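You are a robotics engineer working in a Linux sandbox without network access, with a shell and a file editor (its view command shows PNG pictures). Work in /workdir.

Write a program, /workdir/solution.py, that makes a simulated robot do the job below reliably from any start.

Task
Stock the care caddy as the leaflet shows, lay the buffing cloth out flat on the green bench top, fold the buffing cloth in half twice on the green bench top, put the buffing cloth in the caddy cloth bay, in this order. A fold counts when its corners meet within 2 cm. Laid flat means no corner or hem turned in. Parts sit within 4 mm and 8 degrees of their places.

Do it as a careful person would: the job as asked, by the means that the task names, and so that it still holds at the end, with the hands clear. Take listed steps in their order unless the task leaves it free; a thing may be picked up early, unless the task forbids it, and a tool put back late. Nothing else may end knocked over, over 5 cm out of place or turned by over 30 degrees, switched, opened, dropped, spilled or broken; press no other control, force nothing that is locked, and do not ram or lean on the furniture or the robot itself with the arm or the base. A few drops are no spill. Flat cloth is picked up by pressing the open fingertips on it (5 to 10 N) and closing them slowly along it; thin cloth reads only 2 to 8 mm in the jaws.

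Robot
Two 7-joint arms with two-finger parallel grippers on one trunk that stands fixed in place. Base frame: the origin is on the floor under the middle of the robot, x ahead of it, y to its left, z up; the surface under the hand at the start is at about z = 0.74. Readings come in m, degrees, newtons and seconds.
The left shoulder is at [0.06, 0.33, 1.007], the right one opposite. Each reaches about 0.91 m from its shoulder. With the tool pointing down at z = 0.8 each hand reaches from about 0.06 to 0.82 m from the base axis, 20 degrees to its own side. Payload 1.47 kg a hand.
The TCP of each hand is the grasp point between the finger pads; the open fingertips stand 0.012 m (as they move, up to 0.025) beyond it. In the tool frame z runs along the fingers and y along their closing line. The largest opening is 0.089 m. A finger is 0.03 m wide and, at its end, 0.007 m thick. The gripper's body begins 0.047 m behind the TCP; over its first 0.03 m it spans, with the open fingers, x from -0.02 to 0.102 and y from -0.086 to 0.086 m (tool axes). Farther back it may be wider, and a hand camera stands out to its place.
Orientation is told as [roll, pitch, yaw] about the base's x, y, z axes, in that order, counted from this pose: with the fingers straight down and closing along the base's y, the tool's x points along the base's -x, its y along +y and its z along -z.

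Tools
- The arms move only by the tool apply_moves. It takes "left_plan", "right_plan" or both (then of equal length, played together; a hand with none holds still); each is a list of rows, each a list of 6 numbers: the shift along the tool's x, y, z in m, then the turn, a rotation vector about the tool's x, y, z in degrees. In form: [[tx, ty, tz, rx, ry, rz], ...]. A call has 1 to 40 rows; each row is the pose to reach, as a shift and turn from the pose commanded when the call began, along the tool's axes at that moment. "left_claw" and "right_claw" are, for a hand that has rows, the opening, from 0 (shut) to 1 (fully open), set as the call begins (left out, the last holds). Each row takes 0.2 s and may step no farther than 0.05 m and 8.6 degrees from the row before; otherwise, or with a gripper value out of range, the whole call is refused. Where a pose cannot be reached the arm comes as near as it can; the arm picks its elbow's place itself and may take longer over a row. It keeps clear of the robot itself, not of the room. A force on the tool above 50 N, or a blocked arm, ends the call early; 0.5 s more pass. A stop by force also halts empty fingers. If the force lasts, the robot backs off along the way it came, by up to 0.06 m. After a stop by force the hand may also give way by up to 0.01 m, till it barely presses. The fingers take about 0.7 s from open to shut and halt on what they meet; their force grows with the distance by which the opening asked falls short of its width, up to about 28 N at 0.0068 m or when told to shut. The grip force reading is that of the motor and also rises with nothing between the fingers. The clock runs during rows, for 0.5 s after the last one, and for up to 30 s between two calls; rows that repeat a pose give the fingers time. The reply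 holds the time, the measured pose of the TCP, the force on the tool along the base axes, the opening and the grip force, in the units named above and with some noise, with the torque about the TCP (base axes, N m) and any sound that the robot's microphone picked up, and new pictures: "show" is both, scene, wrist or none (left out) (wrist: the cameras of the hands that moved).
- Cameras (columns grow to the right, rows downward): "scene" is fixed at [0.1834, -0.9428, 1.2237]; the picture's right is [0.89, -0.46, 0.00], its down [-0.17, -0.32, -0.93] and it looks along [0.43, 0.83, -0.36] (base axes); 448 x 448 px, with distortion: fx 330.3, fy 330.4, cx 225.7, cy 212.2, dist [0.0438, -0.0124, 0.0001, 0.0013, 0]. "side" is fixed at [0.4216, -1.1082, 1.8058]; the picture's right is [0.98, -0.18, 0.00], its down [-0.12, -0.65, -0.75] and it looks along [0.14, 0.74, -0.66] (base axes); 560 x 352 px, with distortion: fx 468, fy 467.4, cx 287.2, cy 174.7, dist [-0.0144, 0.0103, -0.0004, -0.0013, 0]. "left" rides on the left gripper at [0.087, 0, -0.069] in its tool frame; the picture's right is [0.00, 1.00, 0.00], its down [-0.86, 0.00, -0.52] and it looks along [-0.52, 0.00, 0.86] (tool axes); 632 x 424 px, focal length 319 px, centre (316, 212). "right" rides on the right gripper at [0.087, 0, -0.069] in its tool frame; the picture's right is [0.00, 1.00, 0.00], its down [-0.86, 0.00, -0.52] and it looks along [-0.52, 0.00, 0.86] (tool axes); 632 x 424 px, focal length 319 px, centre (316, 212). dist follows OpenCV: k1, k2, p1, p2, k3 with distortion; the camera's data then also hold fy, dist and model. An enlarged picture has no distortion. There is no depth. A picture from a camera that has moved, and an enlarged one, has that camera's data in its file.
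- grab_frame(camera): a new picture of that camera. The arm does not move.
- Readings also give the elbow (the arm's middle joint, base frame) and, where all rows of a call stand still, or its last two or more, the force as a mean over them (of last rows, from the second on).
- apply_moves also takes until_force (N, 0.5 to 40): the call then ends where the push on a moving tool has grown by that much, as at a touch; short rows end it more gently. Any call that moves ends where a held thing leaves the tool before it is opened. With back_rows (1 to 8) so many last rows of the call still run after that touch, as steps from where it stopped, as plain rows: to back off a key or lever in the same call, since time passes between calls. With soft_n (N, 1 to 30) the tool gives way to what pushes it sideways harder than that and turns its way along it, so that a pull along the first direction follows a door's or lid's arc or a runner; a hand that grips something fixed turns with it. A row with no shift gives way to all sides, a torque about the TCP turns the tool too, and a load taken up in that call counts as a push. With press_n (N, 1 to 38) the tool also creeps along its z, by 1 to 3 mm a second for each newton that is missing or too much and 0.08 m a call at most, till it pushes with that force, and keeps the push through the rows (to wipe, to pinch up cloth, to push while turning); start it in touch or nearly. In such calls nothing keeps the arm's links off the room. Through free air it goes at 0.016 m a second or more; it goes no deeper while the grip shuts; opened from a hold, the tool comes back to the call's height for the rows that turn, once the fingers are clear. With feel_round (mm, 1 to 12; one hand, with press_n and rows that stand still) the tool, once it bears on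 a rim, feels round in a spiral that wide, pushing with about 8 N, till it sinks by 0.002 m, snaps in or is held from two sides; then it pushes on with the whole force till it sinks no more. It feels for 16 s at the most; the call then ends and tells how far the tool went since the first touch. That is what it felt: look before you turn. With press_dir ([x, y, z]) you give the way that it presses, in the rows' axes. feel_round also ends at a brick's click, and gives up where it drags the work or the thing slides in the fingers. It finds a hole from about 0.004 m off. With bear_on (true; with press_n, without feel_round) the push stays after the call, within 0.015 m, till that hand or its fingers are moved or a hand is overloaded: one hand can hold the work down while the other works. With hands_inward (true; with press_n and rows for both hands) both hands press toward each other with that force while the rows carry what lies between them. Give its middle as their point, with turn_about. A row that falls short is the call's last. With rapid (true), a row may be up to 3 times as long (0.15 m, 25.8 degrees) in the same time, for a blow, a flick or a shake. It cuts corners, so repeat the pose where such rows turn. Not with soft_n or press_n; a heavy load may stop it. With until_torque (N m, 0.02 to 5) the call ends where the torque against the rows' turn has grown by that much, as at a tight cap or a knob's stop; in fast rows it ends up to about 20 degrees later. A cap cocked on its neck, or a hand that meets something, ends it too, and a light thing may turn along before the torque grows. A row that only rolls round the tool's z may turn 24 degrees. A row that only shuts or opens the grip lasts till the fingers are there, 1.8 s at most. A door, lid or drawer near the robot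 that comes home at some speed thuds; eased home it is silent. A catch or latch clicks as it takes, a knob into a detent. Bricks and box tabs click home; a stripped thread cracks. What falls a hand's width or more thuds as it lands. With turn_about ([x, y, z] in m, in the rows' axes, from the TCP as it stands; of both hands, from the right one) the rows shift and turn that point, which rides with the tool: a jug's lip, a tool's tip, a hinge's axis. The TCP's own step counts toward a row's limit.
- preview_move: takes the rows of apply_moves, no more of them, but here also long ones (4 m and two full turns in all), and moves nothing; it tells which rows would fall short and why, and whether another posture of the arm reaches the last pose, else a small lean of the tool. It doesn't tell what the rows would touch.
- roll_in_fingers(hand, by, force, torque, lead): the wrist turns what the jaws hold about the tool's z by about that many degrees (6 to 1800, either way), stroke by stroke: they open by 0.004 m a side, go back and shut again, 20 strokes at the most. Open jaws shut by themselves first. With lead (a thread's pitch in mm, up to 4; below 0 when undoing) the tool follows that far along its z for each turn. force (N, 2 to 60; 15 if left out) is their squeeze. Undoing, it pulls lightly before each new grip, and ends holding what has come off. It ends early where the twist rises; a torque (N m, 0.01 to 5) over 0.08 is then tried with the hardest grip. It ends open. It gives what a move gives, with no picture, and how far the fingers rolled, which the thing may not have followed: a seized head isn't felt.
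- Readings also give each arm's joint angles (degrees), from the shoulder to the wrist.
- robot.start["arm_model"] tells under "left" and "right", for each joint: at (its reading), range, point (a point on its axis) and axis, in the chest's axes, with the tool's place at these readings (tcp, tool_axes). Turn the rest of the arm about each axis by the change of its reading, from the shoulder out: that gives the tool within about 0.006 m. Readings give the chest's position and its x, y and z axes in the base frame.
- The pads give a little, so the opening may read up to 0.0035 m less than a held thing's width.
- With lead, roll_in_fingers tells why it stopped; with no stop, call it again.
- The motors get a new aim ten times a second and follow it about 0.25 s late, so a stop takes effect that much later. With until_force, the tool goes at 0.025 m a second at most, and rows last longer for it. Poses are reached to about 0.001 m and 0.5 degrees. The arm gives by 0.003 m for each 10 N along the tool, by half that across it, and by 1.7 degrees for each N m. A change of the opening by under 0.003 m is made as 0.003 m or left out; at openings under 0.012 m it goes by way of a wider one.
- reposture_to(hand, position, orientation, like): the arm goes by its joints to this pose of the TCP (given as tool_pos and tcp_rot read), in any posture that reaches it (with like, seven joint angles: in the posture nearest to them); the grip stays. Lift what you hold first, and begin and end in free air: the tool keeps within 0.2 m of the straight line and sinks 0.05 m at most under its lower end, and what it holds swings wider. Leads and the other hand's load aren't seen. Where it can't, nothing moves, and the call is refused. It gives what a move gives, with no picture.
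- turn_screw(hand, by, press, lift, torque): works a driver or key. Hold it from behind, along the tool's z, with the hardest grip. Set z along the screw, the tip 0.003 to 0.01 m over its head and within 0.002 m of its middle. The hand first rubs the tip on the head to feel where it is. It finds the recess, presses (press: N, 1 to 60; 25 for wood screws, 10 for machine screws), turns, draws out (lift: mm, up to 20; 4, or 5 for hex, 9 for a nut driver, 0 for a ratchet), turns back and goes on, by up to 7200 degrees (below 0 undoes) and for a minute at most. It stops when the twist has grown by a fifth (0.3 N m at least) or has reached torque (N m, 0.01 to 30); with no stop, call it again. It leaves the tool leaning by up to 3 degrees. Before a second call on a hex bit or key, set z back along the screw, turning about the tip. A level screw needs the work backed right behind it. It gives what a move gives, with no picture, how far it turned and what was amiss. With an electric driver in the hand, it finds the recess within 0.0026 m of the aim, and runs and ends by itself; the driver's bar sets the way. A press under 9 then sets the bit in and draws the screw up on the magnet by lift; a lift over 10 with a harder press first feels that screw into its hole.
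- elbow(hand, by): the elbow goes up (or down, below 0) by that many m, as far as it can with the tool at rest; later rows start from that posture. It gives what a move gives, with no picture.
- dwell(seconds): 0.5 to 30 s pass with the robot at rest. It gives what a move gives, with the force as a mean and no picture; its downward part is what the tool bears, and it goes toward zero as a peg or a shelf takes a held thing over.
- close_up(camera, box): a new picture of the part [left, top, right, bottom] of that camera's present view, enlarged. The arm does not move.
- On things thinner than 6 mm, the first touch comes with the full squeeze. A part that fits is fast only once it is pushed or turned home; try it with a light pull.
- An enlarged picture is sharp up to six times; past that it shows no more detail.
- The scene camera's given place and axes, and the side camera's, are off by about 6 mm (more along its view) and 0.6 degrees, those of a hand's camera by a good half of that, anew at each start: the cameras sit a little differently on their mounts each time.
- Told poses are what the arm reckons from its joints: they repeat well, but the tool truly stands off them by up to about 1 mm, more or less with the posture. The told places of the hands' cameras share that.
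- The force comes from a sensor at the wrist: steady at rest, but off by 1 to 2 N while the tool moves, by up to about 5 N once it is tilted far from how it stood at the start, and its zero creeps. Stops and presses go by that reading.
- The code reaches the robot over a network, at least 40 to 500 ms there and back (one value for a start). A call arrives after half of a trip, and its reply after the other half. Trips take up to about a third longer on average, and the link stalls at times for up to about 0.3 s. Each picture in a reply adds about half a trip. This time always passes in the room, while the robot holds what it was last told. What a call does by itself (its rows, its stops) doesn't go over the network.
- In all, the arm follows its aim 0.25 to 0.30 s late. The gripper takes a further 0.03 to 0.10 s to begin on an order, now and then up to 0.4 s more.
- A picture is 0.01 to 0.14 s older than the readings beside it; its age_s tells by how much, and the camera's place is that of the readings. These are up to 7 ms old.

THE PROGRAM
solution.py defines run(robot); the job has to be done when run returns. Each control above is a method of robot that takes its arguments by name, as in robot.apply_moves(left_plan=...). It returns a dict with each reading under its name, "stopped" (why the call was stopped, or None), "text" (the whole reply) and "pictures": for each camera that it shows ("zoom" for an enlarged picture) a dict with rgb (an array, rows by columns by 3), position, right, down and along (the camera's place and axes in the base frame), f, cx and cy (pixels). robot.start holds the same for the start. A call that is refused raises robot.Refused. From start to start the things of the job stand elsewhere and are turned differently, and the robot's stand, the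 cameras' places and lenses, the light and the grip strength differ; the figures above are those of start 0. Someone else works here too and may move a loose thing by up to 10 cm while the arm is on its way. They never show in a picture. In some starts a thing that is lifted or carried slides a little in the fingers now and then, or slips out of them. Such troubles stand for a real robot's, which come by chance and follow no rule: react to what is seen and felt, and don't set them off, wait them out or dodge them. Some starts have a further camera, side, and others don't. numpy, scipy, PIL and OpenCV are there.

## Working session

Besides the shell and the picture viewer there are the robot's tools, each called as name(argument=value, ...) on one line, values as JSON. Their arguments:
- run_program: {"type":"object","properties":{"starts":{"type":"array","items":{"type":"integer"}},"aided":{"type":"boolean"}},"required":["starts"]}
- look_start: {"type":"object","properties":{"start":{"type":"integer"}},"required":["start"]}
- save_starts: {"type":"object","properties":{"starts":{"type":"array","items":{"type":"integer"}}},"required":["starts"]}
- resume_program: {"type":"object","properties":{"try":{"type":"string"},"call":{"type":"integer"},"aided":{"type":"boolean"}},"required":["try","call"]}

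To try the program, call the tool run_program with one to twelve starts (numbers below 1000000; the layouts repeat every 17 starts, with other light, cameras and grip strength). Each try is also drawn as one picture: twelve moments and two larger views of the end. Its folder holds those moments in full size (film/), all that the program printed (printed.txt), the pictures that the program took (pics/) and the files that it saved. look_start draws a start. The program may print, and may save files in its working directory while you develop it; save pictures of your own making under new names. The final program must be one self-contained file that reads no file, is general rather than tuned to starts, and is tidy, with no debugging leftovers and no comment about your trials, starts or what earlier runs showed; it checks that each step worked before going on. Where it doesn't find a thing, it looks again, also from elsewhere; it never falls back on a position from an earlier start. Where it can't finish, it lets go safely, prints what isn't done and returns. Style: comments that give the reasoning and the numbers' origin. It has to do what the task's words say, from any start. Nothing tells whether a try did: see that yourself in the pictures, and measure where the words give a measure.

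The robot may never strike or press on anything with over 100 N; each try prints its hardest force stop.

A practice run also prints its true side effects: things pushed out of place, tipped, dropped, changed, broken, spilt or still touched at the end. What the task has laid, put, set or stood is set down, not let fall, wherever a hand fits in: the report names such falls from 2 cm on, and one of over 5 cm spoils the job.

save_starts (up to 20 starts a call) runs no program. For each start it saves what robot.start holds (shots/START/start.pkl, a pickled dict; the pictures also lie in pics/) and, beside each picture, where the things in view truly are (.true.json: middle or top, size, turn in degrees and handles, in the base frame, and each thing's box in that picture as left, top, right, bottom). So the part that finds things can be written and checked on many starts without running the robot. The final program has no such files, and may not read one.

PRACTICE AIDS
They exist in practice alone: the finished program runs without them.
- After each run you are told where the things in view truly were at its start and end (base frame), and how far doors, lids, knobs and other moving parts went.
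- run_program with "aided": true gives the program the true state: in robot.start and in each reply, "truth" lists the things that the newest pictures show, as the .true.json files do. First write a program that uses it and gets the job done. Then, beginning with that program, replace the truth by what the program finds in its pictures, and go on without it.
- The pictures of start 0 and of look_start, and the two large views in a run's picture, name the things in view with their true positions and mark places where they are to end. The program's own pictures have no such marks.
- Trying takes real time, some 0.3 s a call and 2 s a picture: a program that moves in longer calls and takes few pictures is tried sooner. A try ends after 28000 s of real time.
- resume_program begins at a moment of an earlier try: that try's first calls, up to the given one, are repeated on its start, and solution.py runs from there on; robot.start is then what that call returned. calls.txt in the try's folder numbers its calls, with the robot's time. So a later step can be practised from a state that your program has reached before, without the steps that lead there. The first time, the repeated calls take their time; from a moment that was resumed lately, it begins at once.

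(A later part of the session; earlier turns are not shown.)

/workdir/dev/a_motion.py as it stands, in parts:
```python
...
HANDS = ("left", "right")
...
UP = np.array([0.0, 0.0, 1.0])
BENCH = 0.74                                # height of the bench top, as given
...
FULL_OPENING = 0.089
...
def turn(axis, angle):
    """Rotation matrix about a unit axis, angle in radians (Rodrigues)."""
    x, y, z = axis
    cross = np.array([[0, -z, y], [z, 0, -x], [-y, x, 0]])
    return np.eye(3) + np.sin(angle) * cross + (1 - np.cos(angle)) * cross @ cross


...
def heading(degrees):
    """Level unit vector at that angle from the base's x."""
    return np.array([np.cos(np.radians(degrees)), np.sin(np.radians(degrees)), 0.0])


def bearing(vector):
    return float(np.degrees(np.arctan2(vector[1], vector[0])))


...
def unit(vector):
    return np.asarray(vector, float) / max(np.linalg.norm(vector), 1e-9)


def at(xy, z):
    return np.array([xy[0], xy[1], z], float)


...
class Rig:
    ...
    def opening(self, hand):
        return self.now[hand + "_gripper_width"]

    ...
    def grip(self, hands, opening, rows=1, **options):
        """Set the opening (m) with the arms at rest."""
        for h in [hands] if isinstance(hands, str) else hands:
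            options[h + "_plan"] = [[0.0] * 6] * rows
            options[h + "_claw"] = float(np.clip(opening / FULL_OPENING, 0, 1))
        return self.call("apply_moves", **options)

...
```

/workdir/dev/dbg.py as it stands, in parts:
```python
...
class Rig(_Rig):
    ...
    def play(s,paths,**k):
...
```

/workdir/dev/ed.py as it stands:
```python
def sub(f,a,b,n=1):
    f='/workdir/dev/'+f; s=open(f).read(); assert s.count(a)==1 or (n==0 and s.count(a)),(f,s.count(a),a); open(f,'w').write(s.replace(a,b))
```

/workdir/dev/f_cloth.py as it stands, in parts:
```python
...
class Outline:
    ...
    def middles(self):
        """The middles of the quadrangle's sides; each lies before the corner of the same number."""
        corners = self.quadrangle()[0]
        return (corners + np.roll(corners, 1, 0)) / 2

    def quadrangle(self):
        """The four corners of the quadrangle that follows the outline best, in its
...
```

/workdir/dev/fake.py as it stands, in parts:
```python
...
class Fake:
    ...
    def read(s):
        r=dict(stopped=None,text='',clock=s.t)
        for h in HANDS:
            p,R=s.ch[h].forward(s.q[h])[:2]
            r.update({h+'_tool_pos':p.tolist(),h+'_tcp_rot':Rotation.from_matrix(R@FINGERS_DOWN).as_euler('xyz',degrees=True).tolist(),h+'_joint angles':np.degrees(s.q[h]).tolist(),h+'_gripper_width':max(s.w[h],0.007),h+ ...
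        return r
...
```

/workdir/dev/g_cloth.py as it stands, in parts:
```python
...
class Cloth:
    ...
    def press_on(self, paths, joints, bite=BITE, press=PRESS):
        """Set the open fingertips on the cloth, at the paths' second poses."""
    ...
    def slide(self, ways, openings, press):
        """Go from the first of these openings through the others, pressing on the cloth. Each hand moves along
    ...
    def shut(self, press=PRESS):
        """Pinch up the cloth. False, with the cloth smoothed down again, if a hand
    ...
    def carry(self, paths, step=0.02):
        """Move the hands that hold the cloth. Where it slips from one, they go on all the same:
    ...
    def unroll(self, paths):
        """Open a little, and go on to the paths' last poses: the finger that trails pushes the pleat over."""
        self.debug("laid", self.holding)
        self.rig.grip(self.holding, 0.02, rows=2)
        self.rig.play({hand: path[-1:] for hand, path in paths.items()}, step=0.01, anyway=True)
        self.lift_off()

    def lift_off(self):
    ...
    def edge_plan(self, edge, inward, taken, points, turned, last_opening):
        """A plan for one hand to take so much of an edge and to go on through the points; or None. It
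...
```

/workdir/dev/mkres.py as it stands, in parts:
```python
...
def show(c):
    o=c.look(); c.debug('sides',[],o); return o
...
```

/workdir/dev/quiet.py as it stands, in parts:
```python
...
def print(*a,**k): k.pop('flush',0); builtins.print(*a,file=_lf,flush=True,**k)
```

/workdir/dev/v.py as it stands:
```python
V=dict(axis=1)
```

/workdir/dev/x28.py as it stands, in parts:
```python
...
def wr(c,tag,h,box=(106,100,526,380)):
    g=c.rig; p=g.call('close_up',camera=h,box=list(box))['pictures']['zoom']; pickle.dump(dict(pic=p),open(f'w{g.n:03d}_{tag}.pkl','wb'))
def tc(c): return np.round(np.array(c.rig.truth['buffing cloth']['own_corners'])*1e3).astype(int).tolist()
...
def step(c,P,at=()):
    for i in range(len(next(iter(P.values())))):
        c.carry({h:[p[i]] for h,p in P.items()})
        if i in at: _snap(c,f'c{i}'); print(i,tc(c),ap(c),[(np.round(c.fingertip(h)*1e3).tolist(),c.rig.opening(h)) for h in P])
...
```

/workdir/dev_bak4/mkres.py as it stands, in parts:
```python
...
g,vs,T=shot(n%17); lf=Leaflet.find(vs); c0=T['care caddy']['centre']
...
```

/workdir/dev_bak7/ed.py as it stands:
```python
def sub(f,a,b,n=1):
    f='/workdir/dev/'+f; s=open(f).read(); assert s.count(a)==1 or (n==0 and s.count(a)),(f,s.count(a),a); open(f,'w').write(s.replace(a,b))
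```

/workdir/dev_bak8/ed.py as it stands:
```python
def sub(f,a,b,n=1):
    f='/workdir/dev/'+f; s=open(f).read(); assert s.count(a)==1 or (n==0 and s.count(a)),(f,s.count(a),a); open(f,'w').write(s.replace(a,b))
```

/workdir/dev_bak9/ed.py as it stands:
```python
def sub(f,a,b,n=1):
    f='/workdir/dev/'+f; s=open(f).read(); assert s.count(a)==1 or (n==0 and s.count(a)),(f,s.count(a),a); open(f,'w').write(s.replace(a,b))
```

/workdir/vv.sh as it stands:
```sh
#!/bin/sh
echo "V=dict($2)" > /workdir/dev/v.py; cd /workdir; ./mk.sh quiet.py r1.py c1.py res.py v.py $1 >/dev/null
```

View /workdir/v/a.png

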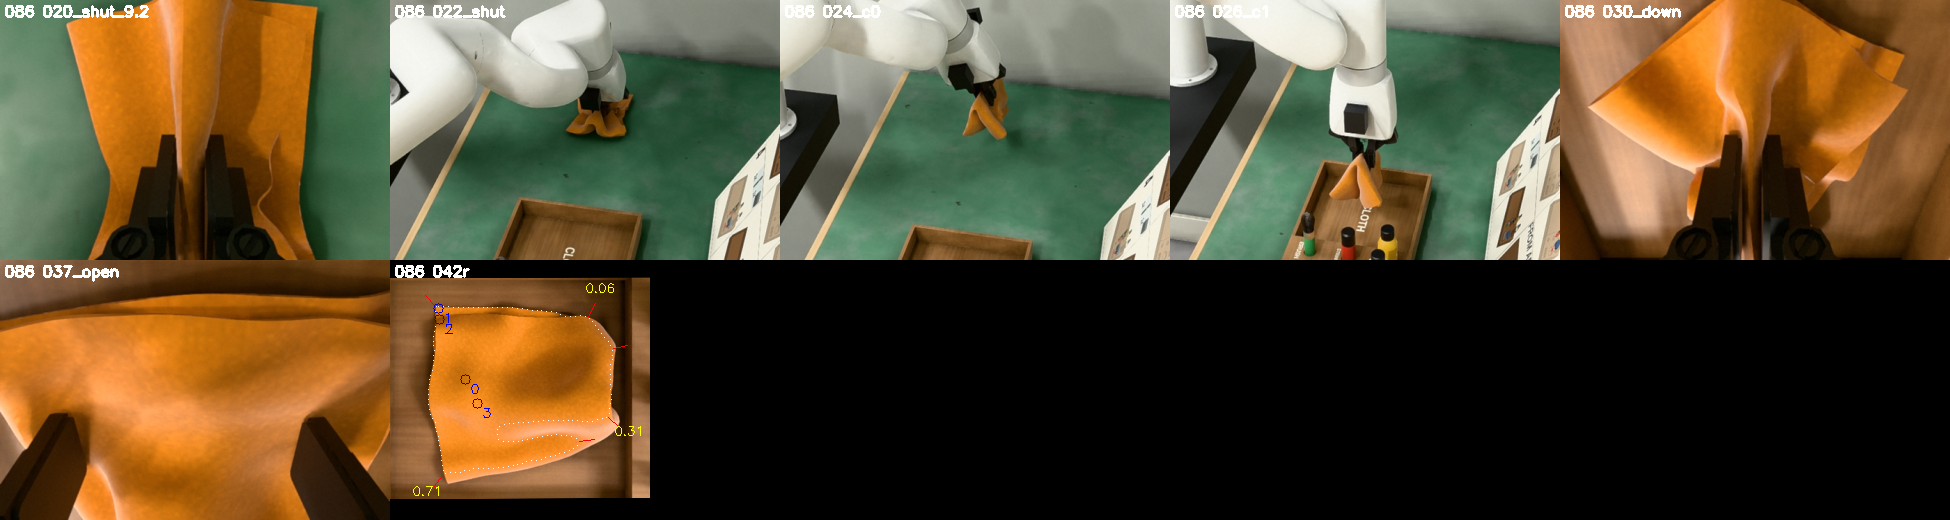

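```bash
cd /workdir; cat >> dev/x28.py <<'E'
def stroke(c,strokes,openings=(0.013, 0.033, 0.052, 0.068, 0.08, FULL_OPENING),press=5):
    routes={h:c.routes(h,[at(p+by*heading(w),BENCH) for by in (0,(openings[-1]-openings[0])/2)],w,openings=(openings[0],openings[-1])) for h,(p,w) in strokes.items()}
    plan=c.plan(routes)
    if plan is None: print('no stroke'); return
    ways={h:heading(w) for h,(_,w) in strokes.items()}
    paths={h:[(pos,turn(np.cross(ways[h],UP),np.radians(0.7))@rot) for pos,rot in path] for h,path in plan[0].items()}
    c.press_on(paths,plan[1],bite=openings[0],press=press); c.slide(ways,openings,press=press); c.lift_off()
def f1(c,b,g,again=True):
    c.folds=0; o=show(c); print(V); Q=o.quadrangle()[0]; sc=V.get('scoop'); bite=V.get('bite',0.036 if sc else 0.045)
    d=(bite-0.016)/2 if sc else bite/2+0.011; apex=(bite-0.008)/2 if sc else d; hgt=apex if sc else bite/2; ins=V.get('inset',0.017)
    i=np.argmax(o.middles()[:,0]*V.get('far',-1)); ends=sorted([(Q[i],Q[(i+1)%4],Q[i-1]),(Q[i-1],Q[i-2],Q[i])],key=lambda e:-e[0][1])
    routes={}; strokes={}; ways={}
    for h,(a,z,other) in zip(HANDS,ends):
        way=ways[h]=unit(z-a); side=unit(other-a); s=at(a+d*way+ins*side,BENCH); e=at(z-(apex+hgt-V.get('over',0))*way+(ins+0.001)*side,BENCH)
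        s2=at(a+(apex+hgt)*way+ins*side,BENCH); arc=[s2+k*(e-s2)+V.get('arc',0.357)*np.linalg.norm(e-s2)*UP for k in (0.35,0.65)]
        routes[h]=c.routes(h,[s]+arc+[e+0.014*UP,e+(apex+hgt+0.005)*way+0.012*UP],bearing(way),openings=(bite,0.02))
        strokes[h]=(z-(2*apex+0.018)*way+V.get('wi',0.03)*side,bearing(way))
    plan=c.plan(routes); P=plan[0]
    if sc:
        for h in HANDS: P[h][1]=(P[h][1][0],turn(np.cross(ways[h],UP),np.radians(1))@P[h][1][1])
        c.press_on(*plan,bite=bite,press=5); c.slide(ways,np.linspace(bite,0,5),5); g.grip(HANDS,0,rows=4,press_n=5)
    else:
        c.press_on(*plan); c.shut()
    print([g.opening(h) for h in HANDS]); c.folds=1; c.spot=(o.centre+o.middles()[i-2])/2
    if V.get('pics'): wr(c,'shut','right')
    c.carry({h:p[2:-1] for h,p in P.items()})
    if V.get('pics'): wr(c,'laid','right')
    c.unroll(P)
    if V.get('pics'): show(c)
    stroke(c,strokes,*([(0.013,0.033,0.052,0.068)] if sc else [])); show(c)
E
python3 dev/mkres.py 048/2@184=f1 048/5@270=f1 083/19@188=f1; ./vv.sh x28.py "pics=1"
```

```text
[(310.2, 'f1'), (433.8, 'f1'), (340.9, 'f1')]
```

resume_program(try="048_start2", call=184, aided=true)

```text
start 2: the program ran to its end; ended at 385 s after 45 calls; force stops 0; side effects: none; picture: runs/087_start2/film.png
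truly, at the start (base frame, m): guitar polish bottle middle [0.354, -0.129, 0.796], turned 0.0 degrees; lemon oil bottle middle [0.486, 0.029, 0.789], turned -49.0 degrees; fret paste tin middle [0.429, -0.204, 0.753], turned -172.0 degrees; string cleaner stick middle [0.405, -0.314, 0.78], turned -56.0 degrees; fret eraser middle [0.359, 0.0, 0.754], turned -66.0 degrees; dusting brush middle [0.546, 0.051, 0.79], turned -124.0 degrees; buffing cloth middle [0.515, 0.221, 0.758], its own corners [[0.478, 0.229, 0.741], [0.504, 0.122, 0.741], [0.451, 0.195, 0.745], [0.596, 0.329, 0.741]], 23% lying open; green bench top top [0.727, 0.035, 0.74], turned 90.0 degrees; caddy cloth bay top [0.582, -0.136, 0.746], turned 90.0 degrees; care caddy middle [0.582, -0.202, 0.757], turned -90.0 degrees
truly, at the end (base frame, m): guitar polish bottle middle [0.648, -0.329, 0.804], turned 0.0 degrees; lemon oil bottle middle [0.648, -0.261, 0.797], turned 10.0 degrees; fret paste tin middle [0.581, -0.33, 0.775], turned -13.0 degrees; string cleaner stick middle [0.586, -0.261, 0.788], turned 34.0 degrees; fret eraser middle [0.516, -0.329, 0.774], turned -90.0 degrees; dusting brush middle [0.523, -0.26, 0.798], turned -84.0 degrees; buffing cloth middle [0.643, 0.159, 0.743], its own corners [[0.715, 0.019, 0.743], [0.697, 0.014, 0.762], [0.709, 0.299, 0.755], [0.708, 0.306, 0.744]], 50% lying open; green bench top top [0.727, 0.035, 0.74], turned 90.0 degrees; caddy cloth bay top [0.582, -0.136, 0.746], turned 90.0 degrees
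```

```bash
cd /workdir; ./vv.sh x28.py "pics=1,scoop=1"
```

```text
(no output)
```

resume_program(try="048_start2", call=184, aided=true)

```text
start 2: the program ran to its end; ended at 383 s after 46 calls; force stops 0; side effects: none; picture: runs/088_start2/film.png
truly, at the start (base frame, m): guitar polish bottle middle [0.354, -0.129, 0.796], turned 0.0 degrees; lemon oil bottle middle [0.486, 0.029, 0.789], turned -49.0 degrees; fret paste tin middle [0.429, -0.204, 0.753], turned -172.0 degrees; string cleaner stick middle [0.405, -0.314, 0.78], turned -56.0 degrees; fret eraser middle [0.359, 0.0, 0.754], turned -66.0 degrees; dusting brush middle [0.546, 0.051, 0.79], turned -124.0 degrees; buffing cloth middle [0.515, 0.221, 0.758], its own corners [[0.478, 0.229, 0.741], [0.504, 0.122, 0.741], [0.451, 0.195, 0.745], [0.596, 0.329, 0.741]], 23% lying open; green bench top top [0.727, 0.035, 0.74], turned 90.0 degrees; caddy cloth bay top [0.582, -0.136, 0.746], turned 90.0 degrees; care caddy middle [0.582, -0.202, 0.757], turned -90.0 degrees
truly, at the end (base frame, m): guitar polish bottle middle [0.648, -0.329, 0.804], turned 0.0 degrees; lemon oil bottle middle [0.648, -0.261, 0.797], turned 10.0 degrees; fret paste tin middle [0.581, -0.33, 0.775], turned -13.0 degrees; string cleaner stick middle [0.586, -0.261, 0.788], turned 34.0 degrees; fret eraser middle [0.516, -0.329, 0.774], turned -90.0 degrees; dusting brush middle [0.523, -0.26, 0.798], turned -84.0 degrees; buffing cloth middle [0.64, 0.162, 0.743], its own corners [[0.72, 0.025, 0.741], [0.718, 0.028, 0.751], [0.691, 0.312, 0.753], [0.693, 0.315, 0.743]], 51% lying open; green bench top top [0.727, 0.035, 0.74], turned 90.0 degrees; caddy cloth bay top [0.582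, -0.136, 0.746], turned 90.0 degrees
```

```bash
cd /workdir; S=480x400 python3 dev/rows.py 087 088
```

```text
087 #4 t=313 LOOK folds=0 open=0.99 whole=True sides [298, 290, 292, 295] stray 6 mid [543, 162] truth [[683, 17, 743], [401, 8, 741], [395, 301, 741], [691, 308, 747]] 0.98 0.752 apart
{'pics': 1}
#11 t=332 shut r[432, 31, 742] yaw272 ln0 sw1 F[-1.2, -1.4, 8.0] w2.9 l[430, 285, 742] yaw272 ln1 sw-23 F[0.2, 0.3, 5.2] w2.9
[0.0029, 0.0029]
#14 t=336 laid r[632, 34, 750] yaw272 ln0 sw2 F[0.0, -0.1, 0.0] w2.9 l[636, 292, 750] yaw272 ln1 sw-38 F[-0.5, 0.3, 0.5] w2.9
#24 t=351 LOOK folds=1 open=0.51 whole=True sides [147, 302, 149, 292] stray 7 mid [610, 165] truth [[682, 23, 742], [617, 13, 747], [625, 309, 749], [684, 312, 747]] 0.52 0.757 apart 66
#45 t=385 LOOK folds=1 open=0.51 whole=True sides [147, 297, 150, 296] stray 11 mid [641, 160] truth [[715, 19, 743], [697, 14, 762], [709, 299, 755], [708, 306, 744]] 0.5 0.762 apart 27

088 #4 t=313 LOOK folds=0 open=0.99 whole=True sides [298, 290, 292, 295] stray 7 mid [543, 162] truth [[683, 17, 743], [401, 8, 741], [395, 301, 741], [691, 308, 747]] 0.98 0.752 apart
{'pics': 1, 'scoop': 1}
[0.0024, 0.0019]
#17 t=334 laid r[661, 34, 750] yaw271 ln0 sw3 F[-0.1, 2.2, 0.9] w1.9 l[664, 293, 752] yaw272 ln1 sw-51 F[-0.2, -2.3, 0.2] w2.4
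#26 t=348 LOOK folds=1 open=0.50 whole=True sides [147, 295, 145, 300] stray 9 mid [628, 164] truth [[703, 23, 741], [702, 24, 751], [684, 309, 758], [695, 312, 745]] 0.5 0.758 apart 17
#46 t=382 LOOK folds=1 open=0.50 whole=True sides [146, 296, 147, 299] stray 9 mid [637, 163] truth [[720, 25, 741], [718, 28, 751], [691, 312, 753], [693, 315, 743]] 0.51 0.754 apart 11
```

View /workdir/v/a.png

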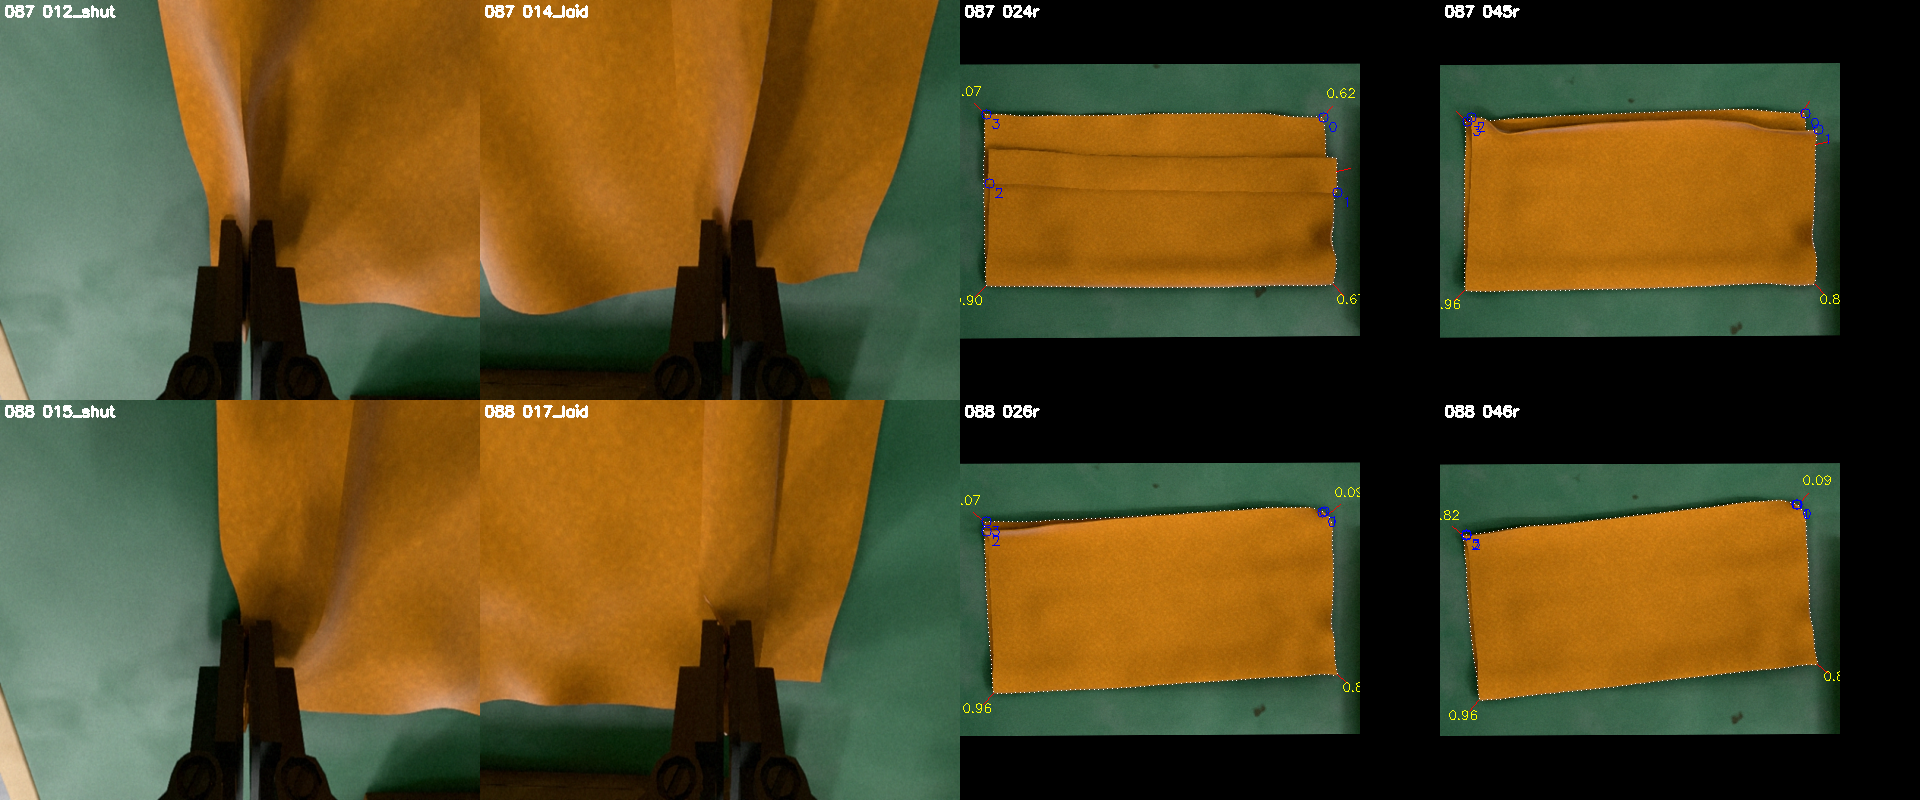

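```bash
cd /workdir; head -3 runs/088_start2/calls.txt | cut -c1-150; tail -25 runs/088_start2/calls.txt | cut -c1-130; ls runs/088_start2
```

```text
1 4.8 s apply_moves
2 6.6 s reposture_to
3 10.8 s reposture_to
206 343.4 s apply_moves
207 344.9 s apply_moves
208 348.2 s apply_moves
209 348.3 s grab_frame
210 348.5 s close_up
211 350.4 s reposture_to
212 354.1 s apply_moves
213 355.3 s reposture_to
214 358.7 s apply_moves
215 360.8 s reposture_to
216 362.3 s apply_moves
217 363.8 s apply_moves
218 365.2 s apply_moves
219 366.5 s apply_moves
220 367.6 s apply_moves
221 368.6 s apply_moves
222 370.1 s apply_moves
223 371.4 s apply_moves
224 372.8 s reposture_to
225 374.1 s reposture_to
226 377.3 s apply_moves
227 378.9 s apply_moves
228 382.4 s apply_moves
229 382.5 s grab_frame
230 382.7 s close_up
calls.txt
film
film.png
log.txt
p003r.pkl
p004r.pkl
p025r.pkl
p026r.pkl
p045r.pkl
p046r.pkl
pics
printed.txt
solution.py
w015_shut.pkl
w017_laid.pkl
```

```bash
cd /workdir; cat >> dev/x28.py <<'E'
def f2(c,b,g):
    c.folds=1; o=show(c); print(V); m=o.middles(); taken=V.get('taken',0.045)
    ends=sorted(max(m[0::2],m[1::2],key=lambda e:np.linalg.norm(e[0]-e[1])),key=lambda p:p[1])[::V.get('end',1)]
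    hem,target=ends; way=unit(target-hem); side=np.cross(UP,way)*V.get('along',0); hem=hem+side; target=target+side
    start,end=at(hem+taken*way,BENCH),at(target-(taken-V.get('over',0))*way,BENCH)
    arc=[start+k*(end-start)+0.357*np.linalg.norm(end-start)*UP for k in (0.35,0.65)]
    pts=arc+[end+V.get('z1',0.018)*UP,end+(taken+0.02)*way+V.get('z2',0.016)*UP]
    plan=c.edge_plan(hem,way,taken,pts,0,0.02); (h,P),=plan[0].items(); bite=taken+0.008; press=V.get('press',7)
    P[1]=(P[1][0],turn(np.cross(way,UP),np.radians(V.get('tilt',2)))@P[1][1])
    c.press_on(*plan,bite=bite,press=press); c.slide({h:way},np.linspace(bite,0,int(bite/0.011)+2),press); g.grip(h,0,rows=4,press_n=press)
    wr(c,'shut_%.1f'%(g.opening(h)*1e3),h); c.folds=2; c.spot=(hem+3*target)/4
    step(c,{h:P[2:-1]},(0,)); wr(c,'laid_%.1f'%(g.opening(h)*1e3),h)
    g.grip(h,V.get('op',0.02),rows=2); wr(c,'open',h)
    g.play({h:P[-1:]},step=0.01,anyway=True); wr(c,'on',h); c.lift_off(); show(c)
E
python3 dev/mkres.py 088/2@230=f2; ./vv.sh x28.py "taken=0.045"
```

```text
[(382.7, 'f2')]
```

resume_program(try="088_start2", call=230, aided=true)

```text
start 2: the program ran to its end; ended at 430 s after 36 calls; force stops 0; side effects: none; picture: runs/089_start2/film.png
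truly, at the start (base frame, m): guitar polish bottle middle [0.354, -0.129, 0.796], turned 0.0 degrees; lemon oil bottle middle [0.486, 0.029, 0.789], turned -49.0 degrees; fret paste tin middle [0.429, -0.204, 0.753], turned -172.0 degrees; string cleaner stick middle [0.405, -0.314, 0.78], turned -56.0 degrees; fret eraser middle [0.359, 0.0, 0.754], turned -66.0 degrees; dusting brush middle [0.546, 0.051, 0.79], turned -124.0 degrees; buffing cloth middle [0.515, 0.221, 0.758], its own corners [[0.478, 0.229, 0.741], [0.504, 0.122, 0.741], [0.451, 0.195, 0.745], [0.596, 0.329, 0.741]], 23% lying open; green bench top top [0.727, 0.035, 0.74], turned 90.0 degrees; caddy cloth bay top [0.582, -0.136, 0.746], turned 90.0 degrees; care caddy middle [0.582, -0.202, 0.757], turned -90.0 degrees
truly, at the end (base frame, m): guitar polish bottle middle [0.648, -0.329, 0.804], turned 0.0 degrees; lemon oil bottle middle [0.648, -0.261, 0.797], turned 10.0 degrees; fret paste tin middle [0.581, -0.33, 0.775], turned -13.0 degrees; string cleaner stick middle [0.586, -0.261, 0.788], turned 34.0 degrees; fret eraser middle [0.516, -0.329, 0.774], turned -90.0 degrees; dusting brush middle [0.523, -0.26, 0.798], turned -84.0 degrees; buffing cloth middle [0.628, 0.247, 0.746], its own corners [[0.676, 0.318, 0.76], [0.684, 0.325, 0.741], [0.696, 0.31, 0.747], [0.696, 0.313, 0.741]], 26% lying open; green bench top top [0.727, 0.035, 0.74], turned 90.0 degrees; caddy cloth bay top [0.582, -0.136, 0.746], turned 90.0 degrees
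```

```bash
cd /workdir; ./vv.sh x28.py "taken=0.06"
```

```text
(no output)
```

resume_program(try="088_start2", call=230, aided=true)

```text
start 2: the program ran to its end; ended at 431 s after 38 calls; force stops 0; side effects: none; picture: runs/090_start2/film.png
truly, at the start (base frame, m): guitar polish bottle middle [0.354, -0.129, 0.796], turned 0.0 degrees; lemon oil bottle middle [0.486, 0.029, 0.789], turned -49.0 degrees; fret paste tin middle [0.429, -0.204, 0.753], turned -172.0 degrees; string cleaner stick middle [0.405, -0.314, 0.78], turned -56.0 degrees; fret eraser middle [0.359, 0.0, 0.754], turned -66.0 degrees; dusting brush middle [0.546, 0.051, 0.79], turned -124.0 degrees; buffing cloth middle [0.515, 0.221, 0.758], its own corners [[0.478, 0.229, 0.741], [0.504, 0.122, 0.741], [0.451, 0.195, 0.745], [0.596, 0.329, 0.741]], 23% lying open; green bench top top [0.727, 0.035, 0.74], turned 90.0 degrees; caddy cloth bay top [0.582, -0.136, 0.746], turned 90.0 degrees; care caddy middle [0.582, -0.202, 0.757], turned -90.0 degrees
truly, at the end (base frame, m): guitar polish bottle middle [0.648, -0.329, 0.804], turned 0.0 degrees; lemon oil bottle middle [0.648, -0.261, 0.797], turned 10.0 degrees; fret paste tin middle [0.581, -0.33, 0.775], turned -13.0 degrees; string cleaner stick middle [0.586, -0.261, 0.788], turned 34.0 degrees; fret eraser middle [0.516, -0.329, 0.774], turned -90.0 degrees; dusting brush middle [0.523, -0.26, 0.798], turned -84.0 degrees; buffing cloth middle [0.631, 0.245, 0.745], its own corners [[0.684, 0.264, 0.753], [0.687, 0.281, 0.763], [0.694, 0.323, 0.752], [0.696, 0.326, 0.744]], 26% lying open; green bench top top [0.727, 0.035, 0.74], turned 90.0 degrees; caddy cloth bay top [0.582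, -0.136, 0.746], turned 90.0 degrees
```

```bash
cd /workdir; S=330x260 python3 dev/rows.py 089 090
```

```text
089 #4 t=386 LOOK folds=1 open=0.50 whole=True sides [146, 296, 147, 299] stray 9 mid [636, 163] truth [[720, 25, 741], [718, 28, 751], [691, 312, 753], [693, 315, 743]] 0.51 0.754 apart 11
{'taken': 0.045}
0 [[686, 130, 813], [695, 119, 832], [692, 307, 753], [695, 311, 744]] 211 [([636.0, 134.0, 808.0], 0.0032)]
#36 t=430 LOOK folds=2 open=0.26 whole=True sides [146, 145, 149, 158] stray 13 mid [626, 250] truth [[676, 318, 760], [684, 325, 741], [696, 310, 747], [696, 313, 741]] 0.26 0.776 apart 28

090 #4 t=386 LOOK folds=1 open=0.50 whole=True sides [146, 296, 147, 299] stray 9 mid [636, 163] truth [[720, 25, 741], [718, 28, 751], [691, 312, 753], [693, 315, 743]] 0.51 0.754 apart 11
{'taken': 0.06}
0 [[690, 136, 798], [690, 115, 816], [693, 322, 753], [696, 325, 744]] 222 [([637.0, 139.0, 798.0], 0.0043)]
#38 t=431 LOOK folds=2 open=0.25 whole=True sides [145, 148, 148, 147] stray 3 mid [628, 249] truth [[684, 264, 753], [687, 281, 763], [694, 323, 752], [696, 326, 744]] 0.26 0.774 apart 64
```

View /workdir/v/a.png

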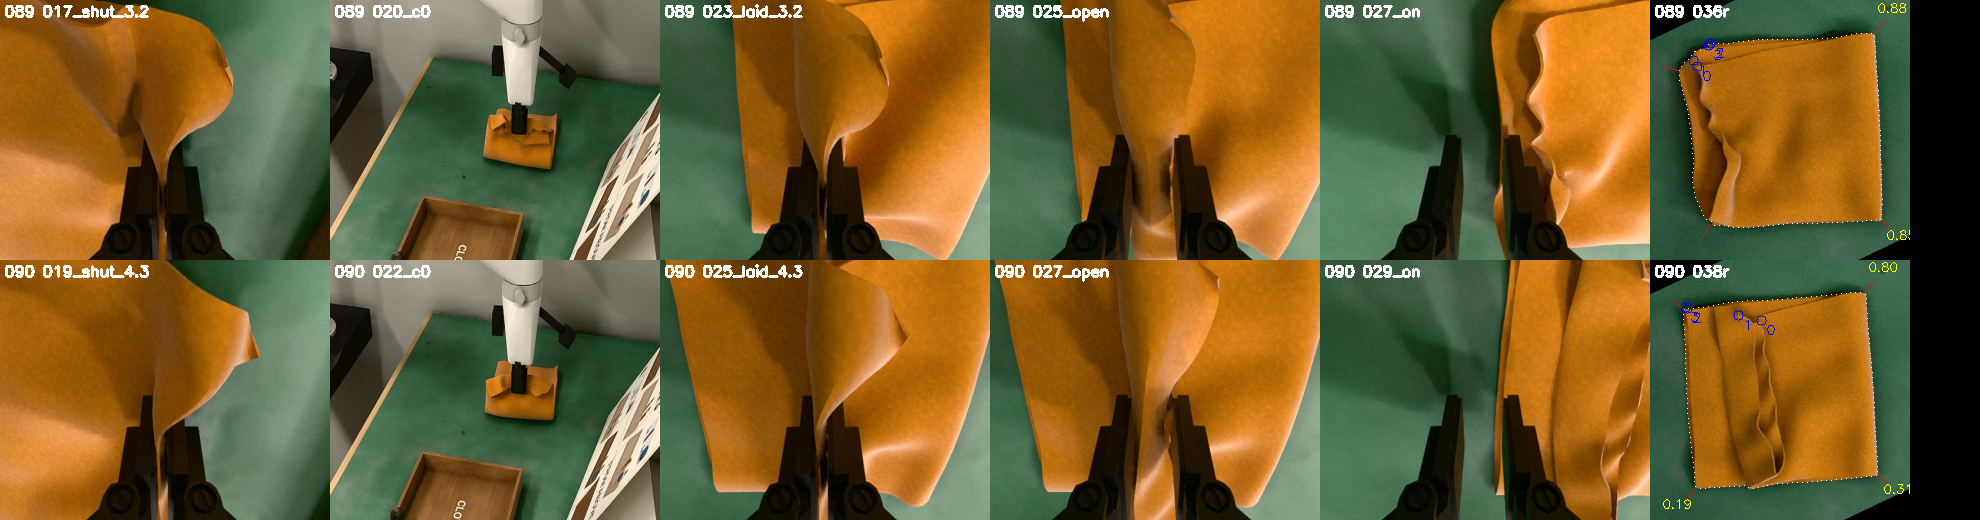

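```bash
cd /workdir; python3 - <<'E'
exec(open('/workdir/dev/ed.py').read())
sub('x28.py',"""end+(taken+0.02)*way+V.get('z2',0.016)*UP]""","""end+(taken+V.get('on',0.008))*way+V.get('z2',0.016)*UP]""")
sub('x28.py',"""wr(c,'on',h); c.lift_off(); show(c)""","""wr(c,'on',h); print(tc(c)); g.grip(h,V.get('op',0.02),rows=5,press_n=7); wr(c,'pat',h); print(tc(c)); c.lift_off(); show(c)""")
sub('x28.py',"""    g.grip(h,V.get('op',0.02),rows=2); wr(c,'open',h)
""","""    print(tc(c)); g.grip(h,V.get('op',0.02),rows=2)
""")
E
./vv.sh x28.py "taken=0.045,along=-0.035"
```

```text
(no output)
```

resume_program(try="088_start2", call=230, aided=true)

```text
start 2: the program ran to its end; ended at 431 s after 37 calls; force stops 0; side effects: none; picture: runs/091_start2/film.png
truly, at the start (base frame, m): guitar polish bottle middle [0.354, -0.129, 0.796], turned 0.0 degrees; lemon oil bottle middle [0.486, 0.029, 0.789], turned -49.0 degrees; fret paste tin middle [0.429, -0.204, 0.753], turned -172.0 degrees; string cleaner stick middle [0.405, -0.314, 0.78], turned -56.0 degrees; fret eraser middle [0.359, 0.0, 0.754], turned -66.0 degrees; dusting brush middle [0.546, 0.051, 0.79], turned -124.0 degrees; buffing cloth middle [0.515, 0.221, 0.758], its own corners [[0.478, 0.229, 0.741], [0.504, 0.122, 0.741], [0.451, 0.195, 0.745], [0.596, 0.329, 0.741]], 23% lying open; green bench top top [0.727, 0.035, 0.74], turned 90.0 degrees; caddy cloth bay top [0.582, -0.136, 0.746], turned 90.0 degrees; care caddy middle [0.582, -0.202, 0.757], turned -90.0 degrees
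truly, at the end (base frame, m): guitar polish bottle middle [0.648, -0.329, 0.804], turned 0.0 degrees; lemon oil bottle middle [0.648, -0.261, 0.797], turned 10.0 degrees; fret paste tin middle [0.581, -0.33, 0.775], turned -13.0 degrees; string cleaner stick middle [0.586, -0.261, 0.788], turned 34.0 degrees; fret eraser middle [0.516, -0.329, 0.774], turned -90.0 degrees; dusting brush middle [0.523, -0.26, 0.798], turned -84.0 degrees; buffing cloth middle [0.635, 0.246, 0.746], its own corners [[0.68, 0.307, 0.759], [0.67, 0.327, 0.746], [0.683, 0.334, 0.75], [0.683, 0.337, 0.742]], 27% lying open; green bench top top [0.727, 0.035, 0.74], turned 90.0 degrees; caddy cloth bay top [0.582, -0.136, 0.746], turned 90.0 degrees
```

```bash
cd /workdir; ./vv.sh x28.py "taken=0.037,along=-0.035"
```

```text
(no output)
```

resume_program(try="088_start2", call=230, aided=true)

```text
start 2: the program ran to its end; ended at 431 s after 37 calls; force stops 0; side effects: none; picture: runs/092_start2/film.png
truly, at the start (base frame, m): guitar polish bottle middle [0.354, -0.129, 0.796], turned 0.0 degrees; lemon oil bottle middle [0.486, 0.029, 0.789], turned -49.0 degrees; fret paste tin middle [0.429, -0.204, 0.753], turned -172.0 degrees; string cleaner stick middle [0.405, -0.314, 0.78], turned -56.0 degrees; fret eraser middle [0.359, 0.0, 0.754], turned -66.0 degrees; dusting brush middle [0.546, 0.051, 0.79], turned -124.0 degrees; buffing cloth middle [0.515, 0.221, 0.758], its own corners [[0.478, 0.229, 0.741], [0.504, 0.122, 0.741], [0.451, 0.195, 0.745], [0.596, 0.329, 0.741]], 23% lying open; green bench top top [0.727, 0.035, 0.74], turned 90.0 degrees; caddy cloth bay top [0.582, -0.136, 0.746], turned 90.0 degrees; care caddy middle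 [0.582, -0.202, 0.757], turned -90.0 degrees
truly, at the end (base frame, m): guitar polish bottle middle [0.648, -0.329, 0.804], turned 0.0 degrees; lemon oil bottle middle [0.648, -0.261, 0.797], turned 10.0 degrees; fret paste tin middle [0.581, -0.33, 0.775], turned -13.0 degrees; string cleaner stick middle [0.586, -0.261, 0.788], turned 34.0 degrees; fret eraser middle [0.516, -0.329, 0.774], turned -90.0 degrees; dusting brush middle [0.523, -0.26, 0.798], turned -84.0 degrees; buffing cloth middle [0.634, 0.245, 0.746], its own corners [[0.678, 0.31, 0.75], [0.685, 0.332, 0.741], [0.693, 0.317, 0.746], [0.693, 0.319, 0.741]], 26% lying open; green bench top top [0.727, 0.035, 0.74], turned 90.0 degrees; caddy cloth bay top [0.582, -0.136, 0.746], turned 90.0 degrees
```

```bash
cd /workdir; ./vv.sh x28.py "taken=0.04,along=0.03,end=-1"
```

```text
(no output)
```

resume_program(try="088_start2", call=230, aided=true)

```text
start 2: the program ran to its end; ended at 431 s after 37 calls; force stops 0; side effects: none; picture: runs/093_start2/film.png
truly, at the start (base frame, m): guitar polish bottle middle [0.354, -0.129, 0.796], turned 0.0 degrees; lemon oil bottle middle [0.486, 0.029, 0.789], turned -49.0 degrees; fret paste tin middle [0.429, -0.204, 0.753], turned -172.0 degrees; string cleaner stick middle [0.405, -0.314, 0.78], turned -56.0 degrees; fret eraser middle [0.359, 0.0, 0.754], turned -66.0 degrees; dusting brush middle [0.546, 0.051, 0.79], turned -124.0 degrees; buffing cloth middle [0.515, 0.221, 0.758], its own corners [[0.478, 0.229, 0.741], [0.504, 0.122, 0.741], [0.451, 0.195, 0.745], [0.596, 0.329, 0.741]], 23% lying open; green bench top top [0.727, 0.035, 0.74], turned 90.0 degrees; caddy cloth bay top [0.582, -0.136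, 0.746], turned 90.0 degrees; care caddy middle [0.582, -0.202, 0.757], turned -90.0 degrees
truly, at the end (base frame, m): guitar polish bottle middle [0.648, -0.329, 0.804], turned 0.0 degrees; lemon oil bottle middle [0.648, -0.261, 0.797], turned 10.0 degrees; fret paste tin middle [0.581, -0.33, 0.775], turned -13.0 degrees; string cleaner stick middle [0.586, -0.261, 0.788], turned 34.0 degrees; fret eraser middle [0.516, -0.329, 0.774], turned -90.0 degrees; dusting brush middle [0.523, -0.26, 0.798], turned -84.0 degrees; buffing cloth middle [0.648, 0.082, 0.745], its own corners [[0.72, 0.015, 0.742], [0.718, 0.019, 0.752], [0.724, 0.026, 0.743], [0.726, 0.035, 0.755]], 27% lying open; green bench top top [0.727, 0.035, 0.74], turned 90.0 degrees; caddy cloth bay top [0.582, -0.136, 0.746], turned 90.0 degrees; care kit leaflet middle [0.885, -0.033, 0.873], turned -100.0 degrees
```

```bash
cd /workdir; S=330x260 python3 dev/rows.py 091 092 093
```

```text
091 #4 t=386 LOOK folds=1 open=0.50 whole=True sides [146, 296, 147, 299] stray 9 mid [636, 163] truth [[720, 25, 741], [718, 28, 751], [691, 312, 753], [693, 315, 743]] 0.51 0.754 apart 11
{'taken': 0.045, 'along': -0.035}
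0 [[697, 140, 817], [692, 130, 827], [688, 324, 753], [690, 328, 744]] 215 [([673.0, 139.0, 807.0], 0.0032)]
[[684, 271, 768], [679, 261, 779], [685, 330, 752], [686, 334, 744]]
[[681, 305, 758], [672, 326, 744], [686, 333, 743], [685, 335, 741]]
[[680, 309, 756], [669, 325, 747], [683, 334, 750], [684, 337, 742]]
#37 t=430 LOOK folds=2 open=0.26 whole=True sides [145, 149, 150, 159] stray 5 mid [628, 250] truth [[680, 307, 759], [670, 327, 746], [683, 334, 750], [683, 337, 742]] 0.27 0.776 apart 35

092 #4 t=386 LOOK folds=1 open=0.50 whole=True sides [146, 296, 147, 299] stray 10 mid [636, 163] truth [[720, 25, 741], [718, 28, 751], [691, 312, 753], [693, 315, 743]] 0.51 0.754 apart 11
{'taken': 0.037, 'along': -0.035}
0 [[695, 138, 828], [695, 140, 842], [691, 314, 753], [693, 317, 744]] 202 [([674.0, 136.0, 815.0], 0.0032)]
[[680, 279, 772], [680, 282, 786], [691, 316, 752], [693, 319, 744]]
[[678, 310, 750], [684, 332, 741], [693, 317, 746], [693, 319, 741]]
[[679, 310, 750], [686, 332, 741], [694, 316, 746], [694, 319, 741]]
#37 t=431 LOOK folds=2 open=0.26 whole=True sides [145, 146, 152, 153] stray 8 mid [632, 249] truth [[678, 310, 750], [685, 332, 741], [693, 317, 746], [693, 319, 741]] 0.26 0.775 apart 25

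093 #4 t=386 LOOK folds=1 open=0.50 whole=True sides [146, 296, 147, 299] stray 10 mid [636, 163] truth [[720, 25, 741], [718, 28, 751], [691, 312, 753], [693, 315, 743]] 0.51 0.754 apart 11
{'taken': 0.04, 'along': 0.03, 'end': -1}
0 [[720, 16, 741], [718, 20, 751], [688, 201, 839], [697, 216, 819]] 216 [([661.0, 197.0, 813.0], 0.0056)]
[[720, 15, 741], [718, 19, 751], [706, 63, 784], [713, 78, 765]]
[[720, 15, 742], [718, 20, 752], [721, 26, 744], [726, 35, 755]]
[[720, 15, 741], [717, 19, 751], [724, 27, 743], [726, 33, 750]]
#37 t=431 LOOK folds=2 open=0.26 whole=True sides [149, 147, 150, 153] stray 12 mid [645, 82] truth [[720, 15, 742], [718, 19, 752], [724, 26, 743], [726, 35, 755]] 0.27 0.763 apart 25
```

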